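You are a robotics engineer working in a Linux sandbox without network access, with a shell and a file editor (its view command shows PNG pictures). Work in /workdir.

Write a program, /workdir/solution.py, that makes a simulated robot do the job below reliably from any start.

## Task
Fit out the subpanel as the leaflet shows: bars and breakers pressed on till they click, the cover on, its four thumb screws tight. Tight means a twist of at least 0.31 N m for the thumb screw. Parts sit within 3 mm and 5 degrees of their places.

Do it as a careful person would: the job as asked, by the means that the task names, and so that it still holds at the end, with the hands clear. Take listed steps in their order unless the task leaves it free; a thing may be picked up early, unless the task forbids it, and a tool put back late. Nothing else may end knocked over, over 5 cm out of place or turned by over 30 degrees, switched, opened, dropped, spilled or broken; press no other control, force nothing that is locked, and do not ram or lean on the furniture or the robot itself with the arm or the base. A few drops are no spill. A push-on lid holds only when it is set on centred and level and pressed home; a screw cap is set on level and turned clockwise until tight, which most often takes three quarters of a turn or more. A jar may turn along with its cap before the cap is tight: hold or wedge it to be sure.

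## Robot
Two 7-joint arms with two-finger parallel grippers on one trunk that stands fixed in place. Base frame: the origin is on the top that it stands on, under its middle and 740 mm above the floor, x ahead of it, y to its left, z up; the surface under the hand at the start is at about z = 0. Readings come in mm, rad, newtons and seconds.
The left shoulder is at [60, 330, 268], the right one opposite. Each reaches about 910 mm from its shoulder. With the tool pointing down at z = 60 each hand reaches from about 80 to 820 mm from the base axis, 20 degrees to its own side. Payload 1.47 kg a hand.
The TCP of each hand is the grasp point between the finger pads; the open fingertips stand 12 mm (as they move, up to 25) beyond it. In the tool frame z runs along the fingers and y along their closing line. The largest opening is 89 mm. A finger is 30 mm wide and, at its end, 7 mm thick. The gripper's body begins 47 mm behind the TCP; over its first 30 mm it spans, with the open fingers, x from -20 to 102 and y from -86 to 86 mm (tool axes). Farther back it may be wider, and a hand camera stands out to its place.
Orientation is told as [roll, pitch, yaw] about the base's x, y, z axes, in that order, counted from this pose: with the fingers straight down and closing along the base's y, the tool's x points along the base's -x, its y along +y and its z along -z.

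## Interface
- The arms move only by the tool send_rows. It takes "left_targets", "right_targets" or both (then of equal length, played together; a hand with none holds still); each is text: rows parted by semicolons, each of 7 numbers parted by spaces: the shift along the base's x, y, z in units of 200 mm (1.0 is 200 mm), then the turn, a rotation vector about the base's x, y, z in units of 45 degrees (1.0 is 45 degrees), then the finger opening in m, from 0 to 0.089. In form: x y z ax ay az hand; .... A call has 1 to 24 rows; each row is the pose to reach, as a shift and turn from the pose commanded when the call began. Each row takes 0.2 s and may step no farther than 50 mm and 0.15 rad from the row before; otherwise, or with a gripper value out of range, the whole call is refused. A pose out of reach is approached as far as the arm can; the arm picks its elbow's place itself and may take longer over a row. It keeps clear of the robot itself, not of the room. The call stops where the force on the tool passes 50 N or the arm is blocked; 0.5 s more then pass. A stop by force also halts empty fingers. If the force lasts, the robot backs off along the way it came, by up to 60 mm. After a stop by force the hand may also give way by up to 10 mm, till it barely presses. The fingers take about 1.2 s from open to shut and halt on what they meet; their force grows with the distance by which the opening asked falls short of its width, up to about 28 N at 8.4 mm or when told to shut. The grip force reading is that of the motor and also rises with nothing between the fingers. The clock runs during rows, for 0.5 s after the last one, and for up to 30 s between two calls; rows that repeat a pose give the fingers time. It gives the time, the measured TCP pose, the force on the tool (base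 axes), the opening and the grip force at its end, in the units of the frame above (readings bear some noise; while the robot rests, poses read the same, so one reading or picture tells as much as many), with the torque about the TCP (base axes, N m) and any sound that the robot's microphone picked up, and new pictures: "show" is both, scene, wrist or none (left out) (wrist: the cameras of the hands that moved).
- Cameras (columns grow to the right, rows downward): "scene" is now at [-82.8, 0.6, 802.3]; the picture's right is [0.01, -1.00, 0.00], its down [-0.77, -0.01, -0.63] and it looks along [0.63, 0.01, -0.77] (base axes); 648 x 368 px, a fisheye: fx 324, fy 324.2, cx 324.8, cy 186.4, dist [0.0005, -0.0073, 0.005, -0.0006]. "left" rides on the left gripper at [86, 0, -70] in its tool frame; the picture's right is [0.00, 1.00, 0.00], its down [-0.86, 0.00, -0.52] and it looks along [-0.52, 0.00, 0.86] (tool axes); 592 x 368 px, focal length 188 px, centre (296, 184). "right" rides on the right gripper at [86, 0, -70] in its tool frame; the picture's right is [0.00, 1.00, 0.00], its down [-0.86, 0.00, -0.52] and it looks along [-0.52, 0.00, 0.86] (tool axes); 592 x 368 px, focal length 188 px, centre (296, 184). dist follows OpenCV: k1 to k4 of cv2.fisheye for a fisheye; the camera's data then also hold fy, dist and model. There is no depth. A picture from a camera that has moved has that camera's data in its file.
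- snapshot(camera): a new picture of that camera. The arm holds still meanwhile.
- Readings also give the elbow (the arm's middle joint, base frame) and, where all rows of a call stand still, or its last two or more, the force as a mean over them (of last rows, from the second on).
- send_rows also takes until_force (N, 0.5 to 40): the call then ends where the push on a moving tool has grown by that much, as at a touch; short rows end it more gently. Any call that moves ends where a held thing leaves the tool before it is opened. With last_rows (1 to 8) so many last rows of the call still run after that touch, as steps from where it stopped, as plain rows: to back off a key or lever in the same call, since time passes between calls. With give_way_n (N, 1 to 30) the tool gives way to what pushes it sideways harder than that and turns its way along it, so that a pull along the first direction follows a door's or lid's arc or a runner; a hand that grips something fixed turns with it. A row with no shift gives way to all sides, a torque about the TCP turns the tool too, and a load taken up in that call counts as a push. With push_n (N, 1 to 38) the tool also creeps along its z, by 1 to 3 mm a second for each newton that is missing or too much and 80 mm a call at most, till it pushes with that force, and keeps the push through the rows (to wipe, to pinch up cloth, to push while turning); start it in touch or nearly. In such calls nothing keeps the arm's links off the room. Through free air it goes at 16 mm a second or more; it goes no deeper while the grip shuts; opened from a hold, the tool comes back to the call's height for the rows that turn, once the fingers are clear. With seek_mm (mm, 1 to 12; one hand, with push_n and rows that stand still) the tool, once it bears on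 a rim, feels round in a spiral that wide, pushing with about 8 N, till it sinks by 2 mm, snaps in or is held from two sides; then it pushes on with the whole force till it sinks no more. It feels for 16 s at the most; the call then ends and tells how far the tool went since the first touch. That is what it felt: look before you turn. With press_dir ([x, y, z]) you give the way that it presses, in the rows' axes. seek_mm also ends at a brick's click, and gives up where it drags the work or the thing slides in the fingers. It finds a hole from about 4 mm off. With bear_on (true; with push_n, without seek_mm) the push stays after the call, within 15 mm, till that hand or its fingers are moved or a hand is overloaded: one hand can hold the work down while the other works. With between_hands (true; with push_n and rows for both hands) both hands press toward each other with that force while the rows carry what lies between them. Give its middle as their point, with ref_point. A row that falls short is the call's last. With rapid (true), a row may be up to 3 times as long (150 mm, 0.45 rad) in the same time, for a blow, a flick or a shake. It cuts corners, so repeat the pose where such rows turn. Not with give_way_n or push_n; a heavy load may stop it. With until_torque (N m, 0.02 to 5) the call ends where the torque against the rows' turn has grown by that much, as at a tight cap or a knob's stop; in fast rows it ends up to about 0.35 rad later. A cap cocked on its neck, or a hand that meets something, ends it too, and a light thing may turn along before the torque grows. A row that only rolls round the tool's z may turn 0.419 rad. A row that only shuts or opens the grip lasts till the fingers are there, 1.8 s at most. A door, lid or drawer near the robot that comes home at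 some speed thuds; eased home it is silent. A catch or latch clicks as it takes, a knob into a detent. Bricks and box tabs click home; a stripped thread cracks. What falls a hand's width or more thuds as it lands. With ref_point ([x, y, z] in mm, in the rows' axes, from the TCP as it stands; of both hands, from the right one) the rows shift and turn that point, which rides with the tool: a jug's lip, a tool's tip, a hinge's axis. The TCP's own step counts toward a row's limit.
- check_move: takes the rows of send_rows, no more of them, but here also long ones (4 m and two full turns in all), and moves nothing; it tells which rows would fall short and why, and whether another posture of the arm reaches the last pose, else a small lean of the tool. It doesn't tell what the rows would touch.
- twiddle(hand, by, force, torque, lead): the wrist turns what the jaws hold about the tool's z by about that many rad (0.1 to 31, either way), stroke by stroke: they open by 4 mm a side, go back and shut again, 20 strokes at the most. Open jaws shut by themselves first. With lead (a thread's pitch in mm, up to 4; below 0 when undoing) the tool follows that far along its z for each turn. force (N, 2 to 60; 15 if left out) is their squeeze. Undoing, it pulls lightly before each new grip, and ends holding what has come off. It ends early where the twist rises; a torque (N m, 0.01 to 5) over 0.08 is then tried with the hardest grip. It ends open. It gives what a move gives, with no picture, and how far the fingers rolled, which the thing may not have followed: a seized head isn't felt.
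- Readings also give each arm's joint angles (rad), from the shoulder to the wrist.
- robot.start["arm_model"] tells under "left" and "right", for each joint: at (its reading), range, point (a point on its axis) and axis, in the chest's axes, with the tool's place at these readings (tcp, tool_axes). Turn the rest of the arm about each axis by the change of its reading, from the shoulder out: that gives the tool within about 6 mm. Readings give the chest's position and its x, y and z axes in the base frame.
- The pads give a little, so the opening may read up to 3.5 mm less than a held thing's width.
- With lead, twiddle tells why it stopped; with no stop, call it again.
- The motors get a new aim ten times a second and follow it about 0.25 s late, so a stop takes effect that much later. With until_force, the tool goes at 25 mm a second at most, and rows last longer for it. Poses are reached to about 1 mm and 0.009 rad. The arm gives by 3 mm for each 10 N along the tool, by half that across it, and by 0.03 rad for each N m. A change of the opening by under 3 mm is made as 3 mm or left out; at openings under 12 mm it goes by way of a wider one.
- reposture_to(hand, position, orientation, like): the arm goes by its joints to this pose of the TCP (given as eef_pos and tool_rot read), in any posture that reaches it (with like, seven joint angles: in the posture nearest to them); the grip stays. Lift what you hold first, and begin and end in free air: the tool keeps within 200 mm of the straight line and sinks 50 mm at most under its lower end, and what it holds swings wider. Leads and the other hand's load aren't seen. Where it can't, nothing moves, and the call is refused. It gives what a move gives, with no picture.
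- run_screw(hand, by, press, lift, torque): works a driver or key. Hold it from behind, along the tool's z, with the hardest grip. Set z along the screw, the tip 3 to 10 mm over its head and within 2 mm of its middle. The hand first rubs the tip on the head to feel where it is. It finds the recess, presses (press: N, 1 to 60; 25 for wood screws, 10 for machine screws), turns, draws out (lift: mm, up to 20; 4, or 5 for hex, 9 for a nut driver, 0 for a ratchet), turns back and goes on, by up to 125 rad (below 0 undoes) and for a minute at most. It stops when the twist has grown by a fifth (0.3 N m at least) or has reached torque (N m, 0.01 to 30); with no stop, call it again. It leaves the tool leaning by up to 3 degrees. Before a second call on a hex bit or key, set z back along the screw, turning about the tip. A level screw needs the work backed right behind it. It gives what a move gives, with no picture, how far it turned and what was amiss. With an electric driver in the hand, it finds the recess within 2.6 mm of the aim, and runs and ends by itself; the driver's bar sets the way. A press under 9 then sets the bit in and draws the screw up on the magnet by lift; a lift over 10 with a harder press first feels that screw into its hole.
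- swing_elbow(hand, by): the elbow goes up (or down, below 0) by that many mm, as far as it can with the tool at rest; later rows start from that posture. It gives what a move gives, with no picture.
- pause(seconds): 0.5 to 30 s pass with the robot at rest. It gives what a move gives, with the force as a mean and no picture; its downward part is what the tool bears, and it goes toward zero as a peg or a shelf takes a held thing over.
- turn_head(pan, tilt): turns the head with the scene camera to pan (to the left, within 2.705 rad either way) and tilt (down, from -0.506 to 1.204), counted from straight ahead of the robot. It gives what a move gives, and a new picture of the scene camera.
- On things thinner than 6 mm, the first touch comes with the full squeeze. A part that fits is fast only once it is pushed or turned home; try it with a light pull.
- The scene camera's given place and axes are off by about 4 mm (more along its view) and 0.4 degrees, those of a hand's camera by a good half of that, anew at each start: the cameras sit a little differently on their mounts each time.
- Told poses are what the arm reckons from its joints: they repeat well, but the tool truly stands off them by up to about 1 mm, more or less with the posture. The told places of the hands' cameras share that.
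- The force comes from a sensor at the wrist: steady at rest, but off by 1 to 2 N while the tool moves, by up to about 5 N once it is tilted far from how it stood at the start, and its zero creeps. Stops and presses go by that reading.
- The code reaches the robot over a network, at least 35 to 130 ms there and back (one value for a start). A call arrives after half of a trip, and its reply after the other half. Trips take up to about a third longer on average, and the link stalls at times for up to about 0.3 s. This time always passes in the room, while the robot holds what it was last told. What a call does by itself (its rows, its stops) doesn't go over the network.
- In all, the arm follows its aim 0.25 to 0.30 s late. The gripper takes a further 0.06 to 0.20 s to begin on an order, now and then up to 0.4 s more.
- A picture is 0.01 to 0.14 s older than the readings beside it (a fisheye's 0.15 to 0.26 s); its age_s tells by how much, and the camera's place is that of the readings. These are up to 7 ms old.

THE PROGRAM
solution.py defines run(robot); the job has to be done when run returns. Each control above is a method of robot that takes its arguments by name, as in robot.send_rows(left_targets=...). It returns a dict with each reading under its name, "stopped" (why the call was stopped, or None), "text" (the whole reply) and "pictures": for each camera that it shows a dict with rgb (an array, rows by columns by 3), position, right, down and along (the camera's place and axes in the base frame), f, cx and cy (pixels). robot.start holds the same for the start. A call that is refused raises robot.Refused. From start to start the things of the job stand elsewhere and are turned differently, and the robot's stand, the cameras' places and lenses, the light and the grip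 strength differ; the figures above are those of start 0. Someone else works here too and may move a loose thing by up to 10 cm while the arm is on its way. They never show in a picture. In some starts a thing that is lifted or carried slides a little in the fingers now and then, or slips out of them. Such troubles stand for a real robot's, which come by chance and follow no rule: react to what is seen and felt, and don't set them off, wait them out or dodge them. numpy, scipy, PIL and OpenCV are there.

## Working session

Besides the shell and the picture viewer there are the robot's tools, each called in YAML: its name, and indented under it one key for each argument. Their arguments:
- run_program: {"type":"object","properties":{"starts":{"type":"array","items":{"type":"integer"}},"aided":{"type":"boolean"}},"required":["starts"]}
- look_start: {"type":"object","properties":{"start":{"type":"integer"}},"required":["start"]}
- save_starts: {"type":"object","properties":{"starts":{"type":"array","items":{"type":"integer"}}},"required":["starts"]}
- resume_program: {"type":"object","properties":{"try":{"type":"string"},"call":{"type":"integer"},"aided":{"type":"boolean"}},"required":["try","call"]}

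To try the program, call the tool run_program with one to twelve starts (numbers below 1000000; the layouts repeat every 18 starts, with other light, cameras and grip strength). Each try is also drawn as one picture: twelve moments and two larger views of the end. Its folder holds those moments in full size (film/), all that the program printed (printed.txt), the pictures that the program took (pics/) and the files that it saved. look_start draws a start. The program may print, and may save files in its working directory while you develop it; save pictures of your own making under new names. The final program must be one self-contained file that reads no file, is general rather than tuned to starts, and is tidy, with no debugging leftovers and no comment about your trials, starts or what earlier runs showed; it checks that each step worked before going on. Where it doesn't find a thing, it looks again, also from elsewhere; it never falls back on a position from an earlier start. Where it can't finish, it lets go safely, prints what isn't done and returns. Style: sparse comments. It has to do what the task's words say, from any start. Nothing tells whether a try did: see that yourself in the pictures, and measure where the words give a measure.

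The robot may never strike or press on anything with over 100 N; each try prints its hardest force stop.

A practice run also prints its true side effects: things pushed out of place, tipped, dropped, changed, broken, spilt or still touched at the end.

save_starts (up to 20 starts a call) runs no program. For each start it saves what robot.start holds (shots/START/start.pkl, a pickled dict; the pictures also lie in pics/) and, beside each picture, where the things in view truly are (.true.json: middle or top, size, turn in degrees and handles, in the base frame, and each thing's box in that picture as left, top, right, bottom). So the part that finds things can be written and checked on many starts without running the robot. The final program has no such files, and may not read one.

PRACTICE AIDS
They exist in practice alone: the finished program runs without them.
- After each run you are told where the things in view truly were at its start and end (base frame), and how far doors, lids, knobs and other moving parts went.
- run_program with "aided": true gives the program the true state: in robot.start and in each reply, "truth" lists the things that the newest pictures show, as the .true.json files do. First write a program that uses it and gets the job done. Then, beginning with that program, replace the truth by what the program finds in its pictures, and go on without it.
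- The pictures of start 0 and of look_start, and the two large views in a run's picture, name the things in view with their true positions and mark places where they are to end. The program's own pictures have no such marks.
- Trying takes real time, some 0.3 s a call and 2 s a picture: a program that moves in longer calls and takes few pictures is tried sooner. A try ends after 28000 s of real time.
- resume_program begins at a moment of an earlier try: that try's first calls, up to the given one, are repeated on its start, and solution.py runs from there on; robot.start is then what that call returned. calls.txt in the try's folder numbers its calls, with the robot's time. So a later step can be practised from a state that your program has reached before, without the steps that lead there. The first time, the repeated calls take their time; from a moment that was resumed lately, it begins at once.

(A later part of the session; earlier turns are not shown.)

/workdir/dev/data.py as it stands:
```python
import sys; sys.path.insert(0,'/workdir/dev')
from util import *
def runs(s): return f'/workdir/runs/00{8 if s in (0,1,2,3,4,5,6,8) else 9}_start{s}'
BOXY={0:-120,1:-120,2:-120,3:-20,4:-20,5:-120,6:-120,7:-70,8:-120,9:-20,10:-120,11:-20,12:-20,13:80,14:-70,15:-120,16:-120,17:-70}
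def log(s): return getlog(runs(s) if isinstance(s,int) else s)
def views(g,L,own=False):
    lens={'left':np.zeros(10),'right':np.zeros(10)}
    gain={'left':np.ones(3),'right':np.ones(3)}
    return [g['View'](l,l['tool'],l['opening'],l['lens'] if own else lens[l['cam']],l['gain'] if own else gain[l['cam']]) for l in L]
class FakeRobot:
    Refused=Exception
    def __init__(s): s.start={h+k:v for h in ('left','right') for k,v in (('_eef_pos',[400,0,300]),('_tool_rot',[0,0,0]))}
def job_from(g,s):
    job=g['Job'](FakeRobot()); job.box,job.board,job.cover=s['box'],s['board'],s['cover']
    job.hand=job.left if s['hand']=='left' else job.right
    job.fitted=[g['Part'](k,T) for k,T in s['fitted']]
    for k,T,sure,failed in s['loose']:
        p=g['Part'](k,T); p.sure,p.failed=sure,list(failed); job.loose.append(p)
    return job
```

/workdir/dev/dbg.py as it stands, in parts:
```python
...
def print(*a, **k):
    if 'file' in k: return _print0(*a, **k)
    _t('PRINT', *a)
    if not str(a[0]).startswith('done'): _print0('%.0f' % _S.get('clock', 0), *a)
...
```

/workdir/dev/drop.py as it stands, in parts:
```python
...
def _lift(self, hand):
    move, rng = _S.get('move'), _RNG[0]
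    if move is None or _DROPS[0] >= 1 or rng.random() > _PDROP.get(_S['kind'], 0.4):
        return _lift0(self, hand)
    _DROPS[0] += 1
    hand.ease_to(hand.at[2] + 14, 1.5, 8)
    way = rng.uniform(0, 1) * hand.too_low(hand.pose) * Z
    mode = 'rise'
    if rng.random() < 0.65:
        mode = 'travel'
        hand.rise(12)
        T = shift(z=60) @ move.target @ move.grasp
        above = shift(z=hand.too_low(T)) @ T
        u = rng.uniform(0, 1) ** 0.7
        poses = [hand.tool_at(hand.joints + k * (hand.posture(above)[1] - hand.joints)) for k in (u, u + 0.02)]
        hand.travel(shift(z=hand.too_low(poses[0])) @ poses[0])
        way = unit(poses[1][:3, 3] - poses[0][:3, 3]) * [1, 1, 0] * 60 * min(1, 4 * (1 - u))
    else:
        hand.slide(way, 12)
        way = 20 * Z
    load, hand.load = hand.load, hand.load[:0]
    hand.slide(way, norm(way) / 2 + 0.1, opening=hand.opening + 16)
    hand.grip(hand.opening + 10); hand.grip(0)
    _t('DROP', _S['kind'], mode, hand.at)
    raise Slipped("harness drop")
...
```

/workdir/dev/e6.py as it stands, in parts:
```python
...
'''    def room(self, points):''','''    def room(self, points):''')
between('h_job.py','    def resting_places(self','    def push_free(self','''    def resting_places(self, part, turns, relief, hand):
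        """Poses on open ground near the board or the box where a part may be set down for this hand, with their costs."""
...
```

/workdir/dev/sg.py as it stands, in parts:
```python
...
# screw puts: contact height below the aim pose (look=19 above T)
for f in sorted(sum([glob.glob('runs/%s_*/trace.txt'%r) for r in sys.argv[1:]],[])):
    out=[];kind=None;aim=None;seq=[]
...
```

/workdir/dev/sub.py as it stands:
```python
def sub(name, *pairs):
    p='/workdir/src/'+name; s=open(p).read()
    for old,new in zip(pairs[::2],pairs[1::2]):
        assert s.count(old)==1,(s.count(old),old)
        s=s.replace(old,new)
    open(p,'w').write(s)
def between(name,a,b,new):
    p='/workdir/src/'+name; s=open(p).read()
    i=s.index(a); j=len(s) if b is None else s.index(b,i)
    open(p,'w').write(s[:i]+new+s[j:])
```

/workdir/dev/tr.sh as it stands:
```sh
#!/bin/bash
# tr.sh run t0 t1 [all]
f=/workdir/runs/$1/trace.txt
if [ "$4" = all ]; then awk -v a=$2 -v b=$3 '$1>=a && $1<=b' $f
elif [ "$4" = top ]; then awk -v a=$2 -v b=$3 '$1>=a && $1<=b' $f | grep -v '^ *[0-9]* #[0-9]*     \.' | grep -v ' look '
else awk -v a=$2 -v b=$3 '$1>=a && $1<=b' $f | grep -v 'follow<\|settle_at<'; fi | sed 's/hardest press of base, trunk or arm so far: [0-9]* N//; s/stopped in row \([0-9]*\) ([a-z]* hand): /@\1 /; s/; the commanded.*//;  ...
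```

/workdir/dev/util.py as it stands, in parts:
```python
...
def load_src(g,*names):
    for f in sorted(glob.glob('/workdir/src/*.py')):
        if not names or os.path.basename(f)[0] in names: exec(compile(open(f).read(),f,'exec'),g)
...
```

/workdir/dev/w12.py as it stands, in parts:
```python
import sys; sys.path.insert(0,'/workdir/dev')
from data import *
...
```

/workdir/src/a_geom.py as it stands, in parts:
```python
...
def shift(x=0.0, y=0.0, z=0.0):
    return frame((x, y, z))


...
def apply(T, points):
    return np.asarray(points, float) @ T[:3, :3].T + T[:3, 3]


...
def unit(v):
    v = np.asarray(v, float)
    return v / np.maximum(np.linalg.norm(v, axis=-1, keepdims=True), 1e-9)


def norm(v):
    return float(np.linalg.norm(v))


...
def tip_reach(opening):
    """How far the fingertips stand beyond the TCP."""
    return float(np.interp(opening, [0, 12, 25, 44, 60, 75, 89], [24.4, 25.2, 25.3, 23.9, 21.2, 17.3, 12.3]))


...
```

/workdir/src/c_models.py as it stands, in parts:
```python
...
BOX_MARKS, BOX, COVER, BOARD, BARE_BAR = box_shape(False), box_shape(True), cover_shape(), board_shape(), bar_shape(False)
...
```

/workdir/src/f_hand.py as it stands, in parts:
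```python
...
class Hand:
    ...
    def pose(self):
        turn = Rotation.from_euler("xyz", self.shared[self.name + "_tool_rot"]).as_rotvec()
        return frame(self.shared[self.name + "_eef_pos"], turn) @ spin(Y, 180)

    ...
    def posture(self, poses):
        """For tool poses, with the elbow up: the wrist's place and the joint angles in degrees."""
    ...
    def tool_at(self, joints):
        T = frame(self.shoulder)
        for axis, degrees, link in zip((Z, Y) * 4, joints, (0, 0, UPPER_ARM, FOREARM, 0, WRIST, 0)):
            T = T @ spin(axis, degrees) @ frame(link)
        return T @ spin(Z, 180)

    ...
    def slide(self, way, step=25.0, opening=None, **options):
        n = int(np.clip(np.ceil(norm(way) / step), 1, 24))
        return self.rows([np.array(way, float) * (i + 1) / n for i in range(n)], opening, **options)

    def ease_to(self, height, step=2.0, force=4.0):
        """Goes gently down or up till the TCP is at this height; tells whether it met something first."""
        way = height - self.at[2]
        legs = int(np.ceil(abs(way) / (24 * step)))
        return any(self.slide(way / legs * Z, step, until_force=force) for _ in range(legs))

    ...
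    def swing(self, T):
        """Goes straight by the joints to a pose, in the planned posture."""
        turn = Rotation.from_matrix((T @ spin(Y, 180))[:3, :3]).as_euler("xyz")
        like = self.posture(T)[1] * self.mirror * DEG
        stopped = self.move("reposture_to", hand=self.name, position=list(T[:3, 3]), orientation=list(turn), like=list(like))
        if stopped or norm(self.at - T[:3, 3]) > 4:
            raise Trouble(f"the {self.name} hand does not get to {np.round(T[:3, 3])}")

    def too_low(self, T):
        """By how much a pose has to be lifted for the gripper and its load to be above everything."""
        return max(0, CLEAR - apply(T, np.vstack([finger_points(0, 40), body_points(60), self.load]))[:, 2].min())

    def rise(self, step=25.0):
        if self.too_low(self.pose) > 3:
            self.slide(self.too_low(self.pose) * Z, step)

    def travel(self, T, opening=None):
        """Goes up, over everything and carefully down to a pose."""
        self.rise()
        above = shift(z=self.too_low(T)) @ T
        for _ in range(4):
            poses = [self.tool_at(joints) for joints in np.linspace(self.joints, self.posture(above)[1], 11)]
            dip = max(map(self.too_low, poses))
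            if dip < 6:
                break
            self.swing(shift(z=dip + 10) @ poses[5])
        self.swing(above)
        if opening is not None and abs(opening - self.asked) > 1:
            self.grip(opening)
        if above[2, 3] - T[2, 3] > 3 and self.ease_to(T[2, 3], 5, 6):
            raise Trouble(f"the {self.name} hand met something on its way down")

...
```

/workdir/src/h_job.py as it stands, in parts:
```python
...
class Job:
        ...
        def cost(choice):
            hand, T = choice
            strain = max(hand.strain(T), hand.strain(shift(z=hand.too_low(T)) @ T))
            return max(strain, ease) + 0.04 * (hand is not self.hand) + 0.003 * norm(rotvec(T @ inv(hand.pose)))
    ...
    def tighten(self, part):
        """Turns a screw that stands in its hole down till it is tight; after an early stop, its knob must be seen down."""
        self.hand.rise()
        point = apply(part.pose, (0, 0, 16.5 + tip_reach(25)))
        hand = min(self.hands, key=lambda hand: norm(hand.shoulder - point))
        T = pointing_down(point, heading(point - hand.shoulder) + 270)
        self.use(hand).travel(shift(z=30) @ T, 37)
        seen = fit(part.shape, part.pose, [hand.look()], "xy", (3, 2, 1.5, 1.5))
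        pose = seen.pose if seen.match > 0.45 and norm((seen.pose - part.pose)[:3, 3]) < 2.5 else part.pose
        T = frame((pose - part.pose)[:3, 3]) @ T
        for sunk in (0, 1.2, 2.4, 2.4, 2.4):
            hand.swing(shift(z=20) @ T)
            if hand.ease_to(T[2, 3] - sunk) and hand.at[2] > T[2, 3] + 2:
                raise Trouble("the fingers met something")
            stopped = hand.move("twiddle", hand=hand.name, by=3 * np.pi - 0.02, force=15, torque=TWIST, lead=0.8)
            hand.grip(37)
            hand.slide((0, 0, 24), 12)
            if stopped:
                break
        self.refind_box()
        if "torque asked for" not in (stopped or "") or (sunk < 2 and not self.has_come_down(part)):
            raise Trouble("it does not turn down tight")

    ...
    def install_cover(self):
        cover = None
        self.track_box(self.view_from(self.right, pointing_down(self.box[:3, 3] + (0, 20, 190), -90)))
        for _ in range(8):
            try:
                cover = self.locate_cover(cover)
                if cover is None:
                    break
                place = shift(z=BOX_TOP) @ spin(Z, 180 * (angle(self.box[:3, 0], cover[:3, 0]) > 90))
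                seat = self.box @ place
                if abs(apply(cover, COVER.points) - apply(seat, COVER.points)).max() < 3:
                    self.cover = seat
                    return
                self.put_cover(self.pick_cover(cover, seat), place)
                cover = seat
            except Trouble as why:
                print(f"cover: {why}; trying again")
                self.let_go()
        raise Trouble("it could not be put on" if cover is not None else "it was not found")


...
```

```bash
cd /workdir && grep "heard" runs/030_start140/trace.txt | tail -5 | sed 's/ J .*//; s/  */ /g' | cut -c1-200; echo; grep -n "heard: pop" runs/029_*/trace.txt runs/030_*/trace.txt | grep -v start140| sed 's/ J .*//; s/  */ /g; s/runs.//; s/.trace.txt:[0-9]*://; s/ln \[[^]]*\] //' | cut -c1-190; echo; python3 - <<'EOF'
import pickle,numpy as np
for run in ('029_start130','030_start130'):
    L=pickle.load(open('/workdir/runs/%s/log.pkl'%run,'rb')); last=None
    for l in L:
        c=[t for t in l['truth'] if 'cover' in t['name'] and 'dead' in t['name']]
        if c and c[0]['centre']!=last and l['clock']>800: print(run,int(l['clock']),l['tag'],c[0]['centre'],c[0].get('turn'))
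        if c: last=c[0]['centre']
EOF
grep "strokes" runs/029_start130/trace.txt | sed 's/ J .*//; s/  */ /g' | cut -c1-150 | tail -7; grep -h "strokes: [5-9]" runs/030*/trace.txt | wc -l
```

```text
 899 #485 . r rise<lift<pick_cover<install_cover [ 558.1 -116.4 134.9] ln [-1. -1.] yaw 90 F [-1.1 4. -6.6] op 10.1 heard: pop, pop, pop, pop, pop
 904 #487 . r put_cover<install_cover [ 559.2 -117. 291.6] ln [-0. -0.] yaw 90 F [ 0. 0.5 -4.6] op 10.1 heard: snap, snap, snap
 992 #547 . r rise<lift<pick_cover<install_cover [ 558.5 -114.5 137.6] ln [-0. -0.] yaw 91 F [-1.2 4.3 -6.2] op 10.1 heard: pop
 996 #549 . r put_cover<install_cover [ 559.5 -116.7 290.4] ln [-0. -0.] yaw 90 F [-0.4 0.5 -5. ] op 10.1 heard: pop
1034 #577 . r rise<lift<pick_cover<install_cover [437. -21.2 136.1] ln [ 0. -0.] yaw -90 F [-0.3 0.5 -5.1] op 10.1 heard: pop

029_start117 504 #282 . l feel_in<put<bring_nearer [497.6 -5.9 111. ] yaw -90 F [-0.2 -0.1 -1. ] op 44.2 heard: pop
029_start119 407 #228 . l ease_to<arrived<feel_in<put [498.1 -24.9 93.5] yaw -90 F [ 0.6 0. -1.2] T [ 30. 90. -10.] op 43.9 heard: pop stopped in row 5 (left hand): TOUCH; the commanded pose
029_start119 410 #230 . l ease_to<arrived<feel_in<put [498.1 -24.8 92.5] yaw -90 F [-0.1 -1.2 -0.4] T [-20. 60. 10.] op 43.9 heard: pop stopped in row 6 (left hand): TOUCH; the commanded pos
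029_start119 416 #234 . l ease_to<arrived<feel_in<put [498.2 -24.9 86.8] yaw -90 F [ 0.6 2.7 -1.3] T [-80. 50. -60.] op 43.9 heard: pop stopped in row 10 (left hand): TOUCH; the commanded po
030_start118 659 #334 . l feel_in<put<bring_nearer [ 498.7 -107.8 110. ] yaw -90 F [-0.3 0.2 -0.3] op 44.0 heard: pop
030_start1301344 #555 . l swing<travel<view_from<refind_box [487.8 71.7 156.7] yaw 150 F [-0.1 -1.1 -1.3] op 36.9 heard: pop
030_start136 514 #250 . r feel_in<put<bring_nearer [ 497.6 -124.9 110.3] yaw -90 F [ 0.3 4.7 -1.6] op 44.0 heard: pop, pop

029_start130 1262 tighten [511.0, -5.0, 74.0] None
030_start130 854 tighten [497.0, -20.0, 74.0] None
030_start130 1346 view_from<refind_box<tighten [470.0, -36.0, 74.0] None
 877 #431 . r tighten [ 579. -167.5 89.5] ln [-0. 0.] yaw 146 F [ 0.2 0.1 -0.2] T [-10. 20. -10.] op 37.6 fingers rolled: 6.231 strokes: 4 stopped: th
 982 #470 . r tighten [ 412.6 -165.8 91.8] ln [0. 0.] yaw 116 F [ 0.2 0.2 -0.2] op 37.6 fingers rolled: 9.407 strokes: 4
1022 #475 . r tighten [ 412.7 -166.6 89.5] ln [0. 0.] yaw 116 F [-0.1 0.3 -0.2] op 37.6 fingers rolled: 9.407 strokes: 4
1059 #480 . r tighten [ 412.9 -166.4 89.6] ln [-0. 0.] yaw 143 F [-0.1 0.2 -0.2] T [-30. -20. -10.] op 36.5 fingers rolled: 6.423 strokes: 4 stopped: 
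1148 #515 . l tighten [580.9 127.5 91.2] ln [ 0. -0.] yaw 70 F [-0.1 -0.2 -0.1] op 37.6 fingers rolled: 9.407 strokes: 4
1188 #520 . l tighten [581.1 127.6 90. ] ln [0. 0.] yaw 70 F [ 0. -0.2 -0.1] op 37.6 fingers rolled: 9.407 strokes: 4
1258 #525 . l tighten [580.4 127.7 87.5] ln [ 0. -0.] yaw 131 F [-0.2 0.1 -0.4] T [ 0. -20. 0.] op 37.6 fingers rolled: 6.562 strokes: 9 stopped: the 
4
```

```bash
cd /workdir && for f in runs/029_*/trace.txt runs/030_*/trace.txt; do grep " COVER " $f | sed -n 2p | awk '{printf "%s ", $0}' | sed 's/.*COVER//; s/yaw.*//; s/  */ /g'; done; echo; grep -n "strokes: [5-9]" runs/030*/trace.txt | sed 's/ J .*//; s/  */ /g; s/ln \[[^]]*\] //' | cut -c1-170; sed -n 548,557p runs/030_start130/calls.txt | cut -c1-250
```

```text
 [ 496.9 -120. 56.1] tilt 0  [ 499.2 -118.4 56.2] tilt 0  [499.5 -71.3 56. ] tilt 0  [498.4 -19.7 56.5] tilt 0  [ 499.5 -121.4 56.9] tilt 0  [499.2 -18.6 56.7] tilt 0  [498.2 -69.2 56.7] tilt 0  [497.2 -70.3 57. ] tilt 0  [ 497.8 -121.2 57. ] tilt 0  [ 499. -119.4 57.7] tilt 0  [497.1 -19.5 55.8] tilt 0  [500.5 -70.5 56.1] tilt 0  [ 499.7 -120.8 57.3] tilt 0  [ 498.4 -116.7 55.7] tilt 0  [ 497.3 -120.8 56.6] tilt 0  [496.9 -18.8 55.8] tilt 0  [ 498.2 -119.5 56.9] tilt 0  [498.3 -70.1 56.7] tilt 0  [ 499. -120. 56.3] tilt 0  [ 498. -119.3 57.4] tilt 0  [498.8 -19.4 57. ] tilt 0  [499. -69.2 58.1] tilt 0  [ 497.5 -120.5 56.1] tilt 0 
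runs/030_start115/trace.txt:730:1422 #579 . l tighten [415.4 77.9 89.7] yaw 139 F [-0.2 0. 0.1] T [-20. -40. -10.] op 36.7 fingers rolled: 7.767 strokes: 5 stopped: the t
runs/030_start130/trace.txt:594: 975 #458 . r tighten [ 580.8 -166.9 90.4] yaw 148 F [-0.1 0.1 -0.3] T [-30. -10. -10.] op 37.6 fingers rolled: 6.231 strokes: 5 stopped: 
runs/030_start130/trace.txt:707:1338 #551 . l tighten [580.5 128.3 89.8] yaw 131 F [-0.1 0. -0.5] T [-10. -20. 0.] op 36.9 fingers rolled: 6.562 strokes: 9 stopped: the t
runs/030_start137/trace.txt:648:1119 #509 . r tighten [ 413.8 -168.1 88.7] yaw -163 F [ 0.4 -0.3 -0.3] T [ 30. 40. -10.] op 37.6 fingers rolled: 7.837 strokes: 5 stopped:
548 1269.1 s send_rows
549 1273.1 s reposture_to
550 1276.2 s send_rows
551 1337.6 s twiddle
552 1338.4 s send_rows
553 1339.5 s send_rows
554 1340.3 s send_rows
555 1343.6 s reposture_to
556 1345.1 s reposture_to
557 1346.8 s send_rows
```

```bash
cd /workdir && cat > /tmp/e.py <<'EOF'
import sys; sys.path.insert(0,'/workdir/dev')
from sub import *
sub('h_job.py','apply(seat, COVER.points)).max() < 3:','apply(seat, COVER.points)).max() < 6:')
EOF
python3 /tmp/e.py; cat > solution.py <<'EOF'
import numpy as np
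def run(robot):
    def show(tag):
        r = robot.snapshot(camera="scene")
        print(tag, r["clock"], [(t["name"][:5], t["centre"], t.get("turned")) for t in r["truth"] if "dead" in t["name"] or "thumb" in t["name"]])
    show("before")
    r = robot.twiddle(hand="left", by=3 * np.pi - 0.02, force=15, torque=0.39, lead=0.8)
    print([l for l in r["text"].splitlines() if not l.startswith(("right", "chest", "head", "truth"))])
    show("after")
    robot.send_rows(left_targets="0 0 0.06 0 0 0 0.037;0 0 0.12 0 0 0 0.037;0 0 0.2 0 0 0 0.037")
    show("lifted")
    robot.pause(seconds=10)
    show("paused")
EOF
```

```text
(no output)
```

resume_program:
  try: "030_start130"
  call: 550
  aided: true

```text
start 130: the program crashed; ended at 1276 s after 1 calls; force stops 0; side effects: none; picture: runs/031_start130/film.png
truly, at the start (base frame, mm): dead front cover middle [465.0, -386.0, 38.0], turned -175.0 degrees; double breaker middle [403.0, 393.0, 51.0], turned 90.0 degrees; plug-on breaker middle [518.0, 197.0, 51.0], turned 90.0 degrees; plug-on breaker middle [518.0, 413.0, 51.0], turned 90.0 degrees; plug-on breaker middle [403.0, 197.0, 51.0], turned 90.0 degrees; plug-on breaker middle [518.0, 251.0, 51.0], turned 90.0 degrees; plug-on breaker middle [403.0, 260.0, 51.0], turned 90.0 degrees; plug-on breaker middle [518.0, 359.0, 51.0], turned 90.0 degrees; plug-on breaker middle [518.0, 305.0, 51.0], turned 90.0 degrees; plug-on breaker middle [403.0, 323.0, 51.0], turned 90.0 degrees; neutral bar middle [654.0, 430.0, 24.0], turned -102.0 degrees; ground bar middle [655.0, 241.0, 24.0], turned 90.0 degrees; thumb screw middle [598.0, 159.0, 12.0], turned 180.0 degrees; thumb screw middle [603.0, 275.0, 21.0], turned 90.0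 degrees; thumb screw middle [689.0, 313.0, 14.0], turned -11.0 degrees; thumb screw middle [603.0, 395.0, 21.0], turned 90.0 degrees
truly, at the end (base frame, mm): dead front cover middle [497.0, -20.0, 74.0], turned -90.0 degrees; double breaker middle [497.0, -121.0, 47.0], turned 90.0 degrees; plug-on breaker middle [497.0, -83.0, 47.0], turned 90.0 degrees; plug-on breaker middle [497.0, -58.0, 47.0], turned 90.0 degrees; plug-on breaker middle [498.0, -32.0, 47.0], turned 90.0 degrees; plug-on breaker middle [498.0, -7.0, 47.0], turned 90.0 degrees; plug-on breaker middle [498.0, 18.0, 47.0], turned 90.0 degrees; plug-on breaker middle [498.0, 95.0, 47.0], turned 90.0 degrees; plug-on breaker middle [498.0, 69.0, 47.0], turned 90.0 degrees; plug-on breaker middle [498.0, 44.0, 47.0], turned 90.0 degrees; neutral bar middle [426.0, 25.0, 36.0], turned 90.0 degrees; ground bar middle [571.0, -65.0, 36.0], turned 90.0 degrees; thumb screw middle [580.0, -168.0, 62.0], turned 50.0 degrees; thumb screw middle [414.0, -168.0, 62.0], turned 62.0 degrees; thumb screw middle [581.0, 128.0, 63.0], turned -10.0 degrees; thumb screw middle [603.0, 395.0, 21.0], turned 90.0 degrees
Traceback (most recent call last):
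  File "solution.py", line 6, in run
    show("before")
    ~~~~^^^^^^^^^^
  File "solution.py", line 5, in show
    print(tag, r["clock"], [(t["name"][:5], t["centre"], t.get("turned")) for t in r["truth"] if "dead" in t["name"] or "thumb" in t["name"]])
               ~^^^^^^^^^
KeyError: 'clock'
```

```bash
cd /workdir && sed -i 's/print(tag, r\["clock"\], /print(tag, /' solution.py
```

```text
(no output)
```

resume_program:
  try: "030_start130"
  call: 550
  aided: true

```text
start 130: the program ran to its end; ended at 1350 s after 7 calls; force stops 0; side effects: none; picture: runs/032_start130/film.png
truly, at the start (base frame, mm): dead front cover middle [465.0, -386.0, 38.0], turned -175.0 degrees; double breaker middle [403.0, 393.0, 51.0], turned 90.0 degrees; plug-on breaker middle [518.0, 197.0, 51.0], turned 90.0 degrees; plug-on breaker middle [518.0, 413.0, 51.0], turned 90.0 degrees; plug-on breaker middle [403.0, 197.0, 51.0], turned 90.0 degrees; plug-on breaker middle [518.0, 251.0, 51.0], turned 90.0 degrees; plug-on breaker middle [403.0, 260.0, 51.0], turned 90.0 degrees; plug-on breaker middle [518.0, 359.0, 51.0], turned 90.0 degrees; plug-on breaker middle [518.0, 305.0, 51.0], turned 90.0 degrees; plug-on breaker middle [403.0, 323.0, 51.0], turned 90.0 degrees; neutral bar middle [654.0, 430.0, 24.0], turned -102.0 degrees; ground bar middle [655.0, 241.0, 24.0], turned 90.0 degrees; thumb screw middle [598.0, 159.0, 12.0], turned 180.0 degrees; thumb screw middle [603.0, 275.0, 21.0], turned 90.0 degrees; thumb screw middle [689.0, 313.0, 14.0], turned -11.0 degrees; thumb screw middle [603.0, 395.0, 21.0], turned 90.0 degrees
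truly, at the end (base frame, mm): dead front cover middle [497.0, -20.0, 74.0], turned -90.0 degrees; double breaker middle [497.0, -121.0, 47.0], turned 90.0 degrees; plug-on breaker middle [497.0, -83.0, 47.0], turned 90.0 degrees; plug-on breaker middle [497.0, -58.0, 47.0], turned 90.0 degrees; plug-on breaker middle [497.0, -33.0, 47.0], turned 90.0 degrees; plug-on breaker middle [498.0, -7.0, 47.0], turned 90.0 degrees; plug-on breaker middle [498.0, 18.0, 47.0], turned 90.0 degrees; plug-on breaker middle [498.0, 94.0, 47.0], turned 90.0 degrees; plug-on breaker middle [498.0, 69.0, 47.0], turned 90.0 degrees; plug-on breaker middle [498.0, 44.0, 47.0], turned 90.0 degrees; thumb screw middle [414.0, -168.0, 62.0], turned 62.0 degrees; thumb screw middle [581.0, 128.0, 62.0], turned -27.0 degrees; thumb screw middle [603.0, 395.0, 21.0], turned 90.0 degrees; subpanel box middle [498.0, -20.0, 28.0], turned 90.0 degrees; breaker board middle [513.0, 305.0, 9.0], turned 90.0 degrees; cover rest middle [485.0, -338.0, 10.0], turned 97.0 degrees
before [('dead ', [497.0, -20.0, 74.0], None), ('thumb', [414.0, -168.0, 62.0], None), ('thumb', [581.0, 128.0, 63.0], None), ('thumb', [603.0, 395.0, 21.0], None)]
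['clock: 1338.3', 'left_eef_pos: [580.6, 128.3, 89.2]', 'left_tool_rot: [0.0, -0.009, 2.026]', 'left_ft_force: [-0.1, 0.0, -0.4]', 'left_mean force: [0.13, -0.06, -0.3]', 'left_torque: [0.0, -0.02, -0.01]', 'left_opening: 37.6', 'left_gripper_force: 0.1', 'left_joint angles: [-0.618, 1.049, 1.332, 1.763, -1.08, 1.278, -0.11]', 'left_elbow: [301.8, 439.0, 403.1]', 'fingers rolled: 6.126', 'strokes: 9', 'stopped: the twist at the wrist rose to the torque asked for']
after [('dead ', [497.0, -20.0, 74.0], None), ('thumb', [414.0, -168.0, 62.0], None), ('thumb', [581.0, 128.0, 62.0], None), ('thumb', [603.0, 395.0, 21.0], None)]
lifted [('dead ', [497.0, -20.0, 74.0], None), ('thumb', [414.0, -168.0, 62.0], None), ('thumb', [581.0, 128.0, 62.0], None), ('thumb', [603.0, 395.0, 21.0], None)]
paused [('dead ', [497.0, -20.0, 74.0], None), ('thumb', [414.0, -168.0, 62.0], None), ('thumb', [581.0, 128.0, 62.0], None), ('thumb', [603.0, 395.0, 21.0], None)]
```

```bash
cd /workdir && cat > dev/x7.py <<'EOF'
import sys,re,glob; sys.path.insert(0,'/workdir/dev')
from data import *
load_src(globals())
H={n[0]:Hand(None,n,{}) for n in ('left','right')}
rows=[]
for f in sum((sorted(glob.glob('runs/%s_*/trace.txt'%p)) for p in sys.argv[1:]),[]):
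    last={}
    for l in open(f):
        m=re.match(r' *(\d+) #\d+ +\. ([lr]) (\S+) .*op ([\d.]+).* J \[(.*)\]',l)
        if not m: continue
        h=H[m[2]]; J=np.array(m[5].split(),float)*h.mirror
        if m[3].startswith('swing') and m[2] in last and 'unwind' not in m[3]:
            P=np.array([apply(h.tool_at(j),tip_reach(float(m[4]))*Z) for j in np.linspace(last[m[2]],J,21)])
            line=np.linspace(P[0],P[-1],21); d=unit(P[-1]-P[0]); off=P-line
            if norm(P[-1]-P[0])>40: off-=np.outer(off@d,d)
            rows.append((f[5:-10].replace('_start','/'),int(m[1]),'<'.join(m[3].split('<')[1:3]),P[:,2].min(),min(P[0,2],P[-1,2])-P[:,2].min(),np.linalg.norm(off[:,:2],axis=1).max(),abs(J-last[m[2]])[2]))
        last[m[2]]=J
import collections
by=collections.defaultdict(list)
for r in rows: by[r[2].split('<')[0]].append(r)
for k,R in by.items():
    key=(lambda r:r[3]) if k=='travel' else (lambda r:-max(r[4],r[5]))
    print(k,len(R),' '.join('%s@%d z%.0f dip%.0f side%.0f roll%.0f;'%(r[0],r[1],*r[3:]) for r in sorted(R,key=key)[:6 if k in('travel','tighten') else 2]))
    if k!='travel': print('   median dip %.1f side %.1f'%(np.median([r[4] for r in R]),np.median([r[5] for r in R])))
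EOF
python3 dev/x7.py 029 030
```

```text
travel 4485 030/130@1344 z7 dip102 side51 roll100; 029/110@1692 z95 dip0 side0 roll4; 030/133@175 z96 dip0 side36 roll4; 029/110@227 z96 dip0 side25 roll2; 029/126@1660 z96 dip0 side10 roll4; 030/115@894 z97 dip0 side12 roll10;
pick 425 029/110@106 z47 dip0 side0 roll7; 030/142@1720 z49 dip0 side0 roll6;
   median dip 0.0 side 0.0
put 26 029/122@259 z96 dip0 side2 roll1; 029/122@148 z83 dip0 side1 roll1;
   median dip 0.0 side 0.0
aim 379 029/127@175 z67 dip0 side2 roll1; 029/127@174 z65 dip0 side2 roll1;
   median dip 0.0 side 0.0
pick_cover 33 030/126@648 z64 dip0 side0 roll0; 030/140@800 z67 dip0 side0 roll0;
   median dip 0.0 side 0.0
put_cover 169 029/115@689 z208 dip0 side75 roll3; 030/115@671 z202 dip0 side74 roll3;
   median dip 0.0 side 0.5
tighten 313 029/130@1263 z-29 dip119 side96 roll102; 030/136@1478 z71 dip16 side8 roll41; 030/126@1222 z68 dip16 side8 roll40; 030/131@1684 z71 dip15 side8 roll40; 030/124@1381 z76 dip15 side8 roll41; 029/127@1462 z68 dip15 side8 roll39;
   median dip 0.0 side 0.4
```

```bash
cd /workdir && cat > /tmp/e.py <<'EOF'
import sys; sys.path.insert(0,'/workdir/dev')
from sub import *
between('f_hand.py','    def travel(self, T, opening=None):','        self.swing(above)\n','''    def dip(self, T):
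        """How far the gripper or its load would come under the clear height on a swing to T, and the pose halfway."""
        poses = [self.tool_at(joints) for joints in np.linspace(self.joints, self.posture(T)[1], 11)]
        return max(map(self.too_low, poses)), poses[5]

    def travel(self, T, opening=None):
        """Goes up, over everything and carefully down to a pose."""
        self.rise()
        dip, _ = self.dip(self.pose)
        if dip > 6:
            # The elbow has strayed, and the tool swings out while it comes back.
            self.slide((dip + 5) * Z)
            self.swing(self.pose)
        above = shift(z=self.too_low(T)) @ T
        for _ in range(4):
            dip, halfway = self.dip(above)
            if dip < 6:
                break
            self.swing(shift(z=dip + 10) @ halfway)
''')
sub('h_job.py','''            hand.swing(shift(z=20) @ T)
            if hand.ease_to(T[2, 3] - sunk)''','''            hand.travel(shift(z=35) @ T)
            if hand.ease_to(T[2, 3] - sunk)''','''            hand.slide((0, 0, 24), 12)
''','''            hand.rise(12)
''')
EOF
python3 /tmp/e.py
dev/tr.sh 030_start124 1060 1160 all | grep -v " look " | sed 's/ J .*//; s/ln \[[^]]*\] //' | cut -c1-170 | head -48
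```

```text
1060 #519  l swing<aim<put<bring_nearer [416.2 29.8 109.6] yaw 45 F [ 0.1 -0.8 0 ] op 24.9
1062 #520  l ease_to<feel_in<put<bring_nearer [416.4 29.5 100 ] yaw 45 F [ 0.2 -0.6 0.5] op 24.9
1064 #521  l ease_to<arrived<feel_in<put [416.6 29.6 95.9] yaw 45 F [ 0.1 -0.9 0.7] T [140 50 0] op 24.9 @8 TOUCH
1071 #522  l seek<feel_in<put<bring_nearer [414.8 28.3 91 ] yaw 44 F [ 0.3 -1.2 0.4] T [160 0 -20] op 24.9 the left tool went since the first touch: [-1.7, -1.2, -4.9] @2
1072 #523  l grip<release<put<bring_nearer [414.7 28.3 90.8] yaw 44 F [ 0.1 -0.6 -0.1] op 34.3
1072 #523 PLAN screw [416.7 29.8 51 ] tilt 0 yaw -150.5 -> [ 414.1 -265.7 51 ] tilt 0 yaw -75.5 left cost 8 w 25 op 37 rel 35 g [-2.3 -0.6 39.6] leans 7 7 cpu 0.6
1074 #524  l rise<travel<pick<bring_nearer [414.9 28.3 127.9] yaw 44 F [ 0.2 -0.6 -0.2] op 34.3
1075 #525  l swing<travel<pick<bring_nearer [418.9 31.3 135.7] yaw 44 F [ 0.1 -0.7 -0.2] op 34.3
1076 #526  l grip<travel<pick<bring_nearer [418.7 31.3 135.6] yaw 44 F [ 0.1 -0.9 0.5] op 37.6
1076 #527 fit pick d [-1.3 -0.7 0 ] turn [ 0 0 0] m 0.77
1077 #528  l swing<pick<bring_nearer [417.1 30.5 132.8] yaw 44 F [ 0.1 -0.7 0.6] op 37.6
1082 #529  l ease_to<pick<bring_nearer [416.8 30.6 90.4] yaw 44 F [ 0.2 -0.7 0.4] op 37.6
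1083 #530  l grip<pick<bring_nearer [417 30.4 90.5] yaw 44 F [ 0.2 -1.9 0.3] op 24.9
1085 #531  l ease_to<draw_out<lift<bring_nearer [417 30.4 90.5] yaw 44 F [ 0.2 -1 0.1] T [110 50 -40] op 24.9 @3 TOUCH
1085 #532  l draw_out<lift<bring_nearer [417 30.4 90.5] yaw 44 F [-0.6 -0.1 2.6] op 24.9
1087 #533  l ease_to<draw_out<lift<bring_nearer [417 30.4 90.5] yaw 44 F [ 0.4 -1.1 0.1] T [120 60 -40] op 24.9 @4 TOUCH
1087 #534  l draw_out<lift<bring_nearer [417 30.5 90.5] yaw 44 F [-1.1 -2.8 2.3] op 24.9
1089 #535  l ease_to<draw_out<lift<bring_nearer [417 30.4 90.5] yaw 44 F [ 0.4 -2 0.4] T [130 120 -50] op 24.9 @3 TOUCH
1089 #536  l draw_out<lift<bring_nearer [417 30.4 90.5] yaw 44 F [-1 -2.9 2.1] op 24.9
1091 #537  l ease_to<draw_out<lift<bring_nearer [417 30.4 90.5] yaw 44 F [ 0.2 -1.8 0.3] T [ 90 80 -40] op 24.9 @3 TOUCH
1091 #538  l draw_out<lift<bring_nearer [417 30.5 90.5] yaw 44 F [-1.1 -2.9 2.2] op 24.9
1091 #538 PRINT screw: it sticks where it is; trying again
1091 #538 LET GO
1092 #539  l ease_to<let_go [417 30.4 90.5] yaw 44 F [ 0.5 -1.8 0.4] T [100 90 -30] op 24.9 @2 TOUCH
1094 #540  l grip<release<let_go [417.4 31.4 90.5] yaw 44 F [-0.2 -0.3 0.2] op 30.4
1095 #541  l rise<let_go [417.1 31.4 130.4] yaw 44 F [ 0.1 -0.5 0.2] op 30.4
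1099 #542  l swing<travel<view_from<refind_box [ 478.2 -118.4 239.6] yaw -180 F [-0.1 -0.3 0.1] op 30.4
1100 #543  l grip<travel<view_from<refind_box [ 478.3 -118.6 240.3] yaw -180 F [-0.1 -0.6 0.4] op 88.9
1100 #544 fit track_box d [-0.7 0 0 ] turn [0 0 0.1] m 0.82
1102 #545  l swing<travel<view_from<close_views [414.3 29.3 140.2] yaw -180 F [-0.3 -0.5 0 ] op 88.9
1105 #547  l swing<travel<view_from<close_views [414.4 29.1 140.1] yaw -90 F [-0.1 -0.4 -0.2] op 88.9
1105 #548 found screw 2 [('0.73', '[414.5 28.9 51.8] tilt 0 yaw -150.4')] cpu 0
1105 #548 INSPECT screw [414.4 28.9 65.1] -> [414.5 28.9 51.8] tilt 0 yaw -150.4 cpu 0
1105 #548 PLAN screw [414.5 28.9 51.8] tilt 0 yaw -150.4 -> [ 413.6 -265.9 51 ] tilt 0 yaw 104.6 left cost 8 w 25 op 37 rel 35 g [ 2.3 0.6 39.6] leans 7 7 cpu 0.6
1107 #549  l swing<travel<pick<bring_nearer [413 27 136.2] yaw -136 F [-0.1 -0.6 0.1] op 88.9
1108 #550  l grip<travel<pick<bring_nearer [412.8 27.3 136.9] yaw -136 F [ 0.2 -0.5 -0.2] op 36.7
1108 #551 fit pick d [-0.3 0 0 ] turn [0 0 0] m 0.73
1109 #552  l swing<pick<bring_nearer [412.9 27.2 133.7] yaw -136 F [ 0.1 -0.5 0.2] op 36.7
1114 #553  l ease_to<pick<bring_nearer [412.1 27.3 90.7] yaw -136 F [-0.3 -0.5 0.4] op 36.7
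1116 #554  l grip<pick<bring_nearer [412.9 26.7 92 ] yaw -135 F [ 2.2 -2.1 0.2] op 24.9
1117 #555  l ease_to<draw_out<lift<bring_nearer [412.8 26.8 92 ] yaw -136 F [ 0 -0.4 0.3] T [80 20 0] op 24.9 @4 TOUCH
1118 #556  l draw_out<lift<bring_nearer [412.5 27 92 ] yaw -136 F [ 1.6 -2.5 2 ] op 24.9
1119 #557  l ease_to<draw_out<lift<bring_nearer [412.4 27.2 94.5] yaw -136 F [ 0.9 -1.2 0.8] T [ 40 -30 -10] op 24.9 @5 TOUCH
1120 #558  l draw_out<lift<bring_nearer [412.3 27.3 94.2] yaw -135 F [ 2.3 -1.6 1.6] op 24.9
1121 #559  l ease_to<draw_out<lift<bring_nearer [412.3 27.3 95 ] yaw -135 F [ 3.1 -1.9 0.5] T [ 20 -50 10] op 24.9 @3 TOUCH
1122 #560  l draw_out<lift<bring_nearer [412.3 27.4 94.2] yaw -136 F [ 2.5 -3 1.6] op 24.9
1123 #561  l ease_to<draw_out<lift<bring_nearer [412.3 27.4 94 ] yaw -136 F [ 1.2 -1.3 0.5] T [50 30 0] op 24.9 @3 TOUCH
1124 #562  l draw_out<lift<bring_nearer [412.5 27.4 94 ] yaw -136 F [ 1.8 -3 1 ] op 24.9
```

```bash
cd /workdir && python3 - <<'EOF'
import glob,re
for f in sorted(glob.glob('runs/029_*/trace.txt')+glob.glob('runs/030_*/trace.txt')):
    T=open(f).read().splitlines(); out=[]
    for i,l in enumerate(T):
        m=re.search(r'PLAN screw \[(.*?)\] tilt (\d+) .*-> .* (left|right) cost.* g \[(.*?)\] leans (\d+) (\d+)',l)
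        if m and float(m[1].split()[2])>45 and int(m[2])<10:
            seg=[]
            for k in T[i+1:]:
                if 'PLAN' in k or 'rise<lift' in k or 'PRINT' in k: break
                seg.append(k)
            n=sum('ease_to<draw_out' in k for k in seg); g=[k for k in seg if 'grip<pick' in k]
            F=re.search(r'F \[(.*?)\]',g[-1])[1].split() if g else ''
            out.append('%s ln%s n%d F%s'%(m[3][0],m[5],n,','.join(F[:2])))
    if out: print(f[5:-10],' | '.join(out))
EOF
dev/tr.sh 030_start136 1130 1182 all | grep -v " look " | sed 's/ J .*//' | cut -c1-170 | grep -A9 "PLAN\|seek" | head -30
```

```text
029_start110 r ln0 n2 F2.9,0.7 | l ln7 n1 F-0.2,-0.4
029_start113 r ln0 n2 F-0.8,-0.7
029_start115 r ln0 n2 F-0.1,0.6
029_start117 r ln0 n2 F-1.5,-1.2
029_start118 r ln0 n2 F0.3,0. | r ln0 n2 F-0.5,0.4
029_start122 r ln0 n3 F-0.6,-0.3
029_start125 r ln0 n4 F0.,1.5 | r ln0 n2 F0.2,0.9
029_start126 r ln0 n1 F2.,1.1 | l ln7 n2 F0.5,-0.9 | r ln0 n4 F2.4,-0.5 | r ln0 n4 F-0.1,-0.6 | r ln0 n4 F-0.7,2.4 | r ln0 n4 F-0.3,-1. | r ln0 n4 F1.6,-2.2 | r ln0 n4 F1.7,2.3 | r ln0 n4 F-0.1,-1. | l ln7 n4 F-2.6,1.8
029_start127 r ln0 n3 F0.,0. | l ln7 n4 F0.1,0.6 | l ln8 n1 F0.5,0.3
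029_start130 r ln0 n1 F0.5,-0.4 | l ln0 n4 F-0.5,-0.1 | l ln0 n4 F-0.1,-0.1 | l ln0 n4 F0.1,-0.4 | l ln0 n4 F0.6,-0.8 | l ln0 n4 F1.6,-0.7 | l ln0 n4 F-0.9,-0.1 | l ln0 n4 F0.5,-0.5 | l ln0 n4 F-2.1,0.8 | l ln0 n4 F0.5,-1.8 | l ln0 n4 F0.9,-1.1
030_start115 r ln0 n2 F-0.2,0.
030_start118 r ln0 n2 F-0.2,0.6 | l ln7 n2 F0.1,-0.1
030_start124 r ln0 n2 F-0.1,-2.7 | l ln7 n4 F0.2,-1.9 | l ln7 n4 F2.2,-2.1 | l ln8 n1 F-1.,-1.7
030_start126 r ln0 n2 F-1.1,0.3 | l ln7 n2 F1.6,-1.7
030_start131 r ln0 n2 F-2.,-1.1
030_start133 r ln0 n2 F1.3,1.5
030_start134 r ln0 n2 F1.4,-0.3 | l ln7 n3 F-0.1,-0.5
030_start136 r ln0 n2 F0.6,1. | l ln7 n4 F-1.3,-0.3 | l ln7 n4 F-2.2,0.8
030_start142 r ln0 n3 F-1.2,0. | l ln7 n4 F0.1,1.2
1157 #566 PLAN screw [413.8 29.1 51 ] tilt 0 yaw -150.6 -> [ 411.3 -266.5 51 ] tilt 0 yaw -75.6 left cost 8 w 25 op 37 rel 35 g [-2.3 -0.6 39.6] leans 7 7 cpu 0.6
1159 #567  l rise<travel<pick<bring_nearer [413.3 29 128.6] ln [0 0] yaw 94 F [-1 -0.1 0.8] op 34.5
1160 #568  l swing<travel<pick<bring_nearer [415.7 30.4 135.7] ln [-5 5] yaw 44 F [-1.2 -0.3 0.7] op 34.5
1162 #569  l grip<travel<pick<bring_nearer [415.5 30.4 135.7] ln [-5 5] yaw 44 F [-0.9 -0.4 0.9] op 37.5
1162 #570 fit pick d [ 0.7 -0.8 0 ] turn [ 0 0 0] m 0.64
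1163 #571  l swing<pick<bring_nearer [415.6 30.5 132.1] ln [-5 5] yaw 44 F [-1.2 -0.5 0.5] op 37.5
1168 #572  l ease_to<pick<bring_nearer [416.2 29.7 91.1] ln [-5 5] yaw 44 F [-1.1 -0.2 0.5] op 37.5
1169 #573  l grip<pick<bring_nearer [415.9 29.8 91.1] ln [-5 5] yaw 44 F [-1.3 -0.3 0.5] op 24.8
1170 #574  l ease_to<draw_out<lift<bring_nearer [415.9 29.8 91.1] ln [-5 5] yaw 44 F [-1 -0.4 0.6] T [ 90 -190 -10] op 24.8 @3 TOUCH
1171 #575  l draw_out<lift<bring_nearer [416 29.8 91.1] ln [-5 5] yaw 44 F [-2 0.3 2.9] op 24.8
```

```bash
cd /workdir && cat > /tmp/e.py <<'EOF'
import sys; sys.path.insert(0,'/workdir/dev')
from sub import *
sub('f_hand.py','''        for _ in range(4):
            if not self.ease_to(height, 1.5, 5):
''','''        for pull in (5, 8, 10, 12):
            if not self.ease_to(height, 1.5, pull):
''')
EOF
python3 /tmp/e.py; dev/tr.sh 030_start142 140 330 top | grep -v "PLAN none\|fit track\|in_hand" | grep -v "^ *[0-9]* #[0-9]* \(green\|red\|blue\|white\|screw\) " | cut -c1-170 | tail -22; echo; dev/tr.sh 030_start136 1545 1640 top | cut -c1-170 | grep -v "^ *[0-9]* #[0-9]* \(green\|red\|blue\|white\|screw\) "; grep -h PRINT runs/02[029]*/trace.txt runs/030*/trace.txt | grep -v done | sed 's/.*PRINT //; s/; trying again//; s/[0-9.]* mm.*//; s/\[.*//; s/^\(red\|blue\|white\|green\)/breaker/; s/^\(silver\|copper\)/bar/' | sort | uniq -c | sort -rn | head -20
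```

```text
 161 #71 PLAN silver [693.1 264.7 5.9] tilt 90 yaw -172.0 -> [469.8 436.6 5.9] tilt 90 yaw 15.0 left cost 424 w 12 op 18 rel 22 g [-23.6 -43 5.8] leans 8 8 cpu 2.5
 161 #71 PLAN silver [702.8 105 5.9] tilt 90 yaw -172.0 -> [413.9 392.5 45.8] tilt 90 yaw 165.0 left cost 351 w 12 op 24 rel 22 g [-25.2 34.7 5.8] leans 30 60 cpu 1.3
 161 #71 PLAN silver [690.7 304.6 5.9] tilt 90 yaw -172.0 -> [472.5 443.1 5.9] tilt 90 yaw -60.0 left cost 375 w 12 op 24 rel 22 g [-22.2 42 5.8] leans 0 0 cpu 2.0
 161 #71 PLAN silver [698 184.8 5.9] tilt 90 yaw -172.0 -> [413.6 372.5 45.8] tilt 90 yaw 165.0 left cost 354 w 12 op 18 rel 22 g [-24.4 17.2 5.8] leans 30 60 cpu 1.2
 161 #71 PLAN silver [698 184.8 5.9] tilt 90 yaw -172.0 -> [413.9 392.8 45.8] tilt 90 yaw 165.0 left cost 342 w 12 op 24 rel 22 g [-25.2 17.7 5.8] leans 30 60 cpu 1.2
 191 #76 fit pick d [-0.1 -2.4 0 ] turn [ 0 0 0.2] m 0.74
 226 #96 found silver 2 [('0.64', '[373.5 403.1 5.9] tilt 90 yaw -129.6')] cpu 1
 231 #100 found silver 2 [('0.62', '[373.9 403.5 5.9] tilt 90 yaw 156.2')] cpu 1
 231 #100 INSPECT silver [415.4 398.1 45.8] -> [373.9 403.5 5.9] tilt 90 yaw 156.2 cpu 1
 231 #100 PLAN silver [373.9 403.5 5.9] tilt 90 yaw 156.2 -> [452.5 433.1 45.8] tilt 90 yaw -30.0 left cost 145 w 12 op 24 rel 22 g [-24.2 -7.2 5.8] leans 45 45 cpu 1.2
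 243 #105 fit pick d [-2.3 0 0 ] turn [0 0 -1] m 0.12
 243 #105 PRINT silver: it is not where it was; trying again
 243 #105 LET GO
 252 #112 found silver 2 [('0.68', '[433.8 371.9 5.9] tilt 90 yaw -109.3')] cpu 1
 256 #116 found silver 2 [('0.63', '[433.9 371.8 5.9] tilt 90 yaw -91.0')] cpu 1
 256 #116 INSPECT silver [375.5 409.1 5.9] -> [433.9 371.8 5.9] tilt 90 yaw -91.0 cpu 1
 256 #116 PLAN silver [433.9 371.8 5.9] tilt 90 yaw -91.0 -> [601.2 438.1 45.8] tilt 90 yaw 90.0 left cost 215 w 12 op 24 rel 22 g [-25.1 -31.4 5.8] leans 22 68 cpu 1.5
 264 #120 fit pick d [ 0.7 -0.5 0 ] turn [0 0 0] m 0.71
 302 #141 found silver 2 [('0.74', '[601 437.7 45.8] tilt 90 yaw 91.1')] cpu 1
 302 #141 INSPECT silver [595.4 438.1 45.8] -> [601 437.7 45.8] tilt 90 yaw 91.1 cpu 1
 302 #141 PLAN silver [601 437.7 45.8] tilt 90 yaw 91.1 -> [478.3 433.1 45.8] tilt 90 yaw 30.0 left cost 174 w 12 op 24 rel 22 g [ 0 -35.2 5.8] leans 0 0 cpu 1.5
 308 #144 fit pick d [0 0.5 0 ] turn [ 0 0 -0.6] m 0.87

1553 #699 PRINT screw: it slipped out of the fingers; trying again
1553 #699 LET GO
1560 #705 found screw 2 [('0.60', '[604.6 272.1 45.9] tilt 180 yaw -179.9')] cpu 0
1565 #709 found screw 2 [('0.62', '[605.1 272.5 45.9] tilt 180 yaw 179.7')] cpu 0
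1565 #709 INSPECT screw [514.4 276.3 35.3] -> [605.1 272.5 45.9] tilt 180 yaw 179.7 cpu 1
1574 #717 SURVEY cpu 1 board [491.2 205.3 0 ] tilt 0 yaw -0.6
1574 #717 PLAN screw [605.1 272.5 45.9] tilt 180 yaw 179.7 -> [471.2 231.2 30.3] tilt 90 yaw -0.0 left cost 154 w 5 op 17 rel 15 g [ 8.9 -15.4 -11.3] leans 30 60 cpu 4.7
1585 #721 fit pick d [-2.2 0.5 0 ] turn [0 0 0] m 0.00
1585 #721 PRINT screw: it is not where it was; trying again
1585 #721 LET GO
1592 #727 found screw 2 [('0.62', '[519.1 279.2 45.9] tilt 180 yaw 180.0')] cpu 0
1597 #731 found screw 2 [('0.63', '[518.8 278.3 45.9] tilt 180 yaw 178.7')] cpu 0
1597 #731 INSPECT screw [605.1 272.5 31.8] -> [518.8 278.3 45.9] tilt 180 yaw 178.7 cpu 1
1605 #739 SURVEY cpu 1 board [491.7 205.5 0 ] tilt 0 yaw -0.6
1605 #739 PLAN screw [518.8 278.3 45.9] tilt 180 yaw 178.7 -> [471.7 231.4 30.3] tilt 90 yaw -0.0 left cost 153 w 5 op 17 rel 15 g [ 0 -17.8 -11.3] leans 30 60 cpu 5.5
1616 #743 fit pick d [-0.1 1.1 0 ] turn [ 0 0 0] m 0.59
1637 #752 in_hand d [-0.1 0 0 ] turn [ 0 0 0] m 0.81
     38 screw: it sticks where it is
     32 bar: there is no room to grasp it
     29 screw: there is no room to grasp it
     15 cover: it does not go round the breakers
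     13 screw: it does not turn down tight
     10 bar: it is not where it was
      9 screw: it is not where it was
      4 screw: it slipped out of the fingers
      3 cover: it does not show in the hand
      3 cover: it could not be put on
      3 breaker: it slipped out of the fingers
      2 thumb screw 4: it could not be fitted
      2 thumb screw 2: it could not be fitted
      2 cover: the right hand does not get to 
      2 bar: the fingers closed to 
      2 bar: reposture_to was refused: it found no way there; nothing moved
      2 bar bar: it could not be fitted
      1 thumb screw 4: it was not found
      1 thumb screw 1: the box is not where it was
      1 screw: the right hand does not get to 
```

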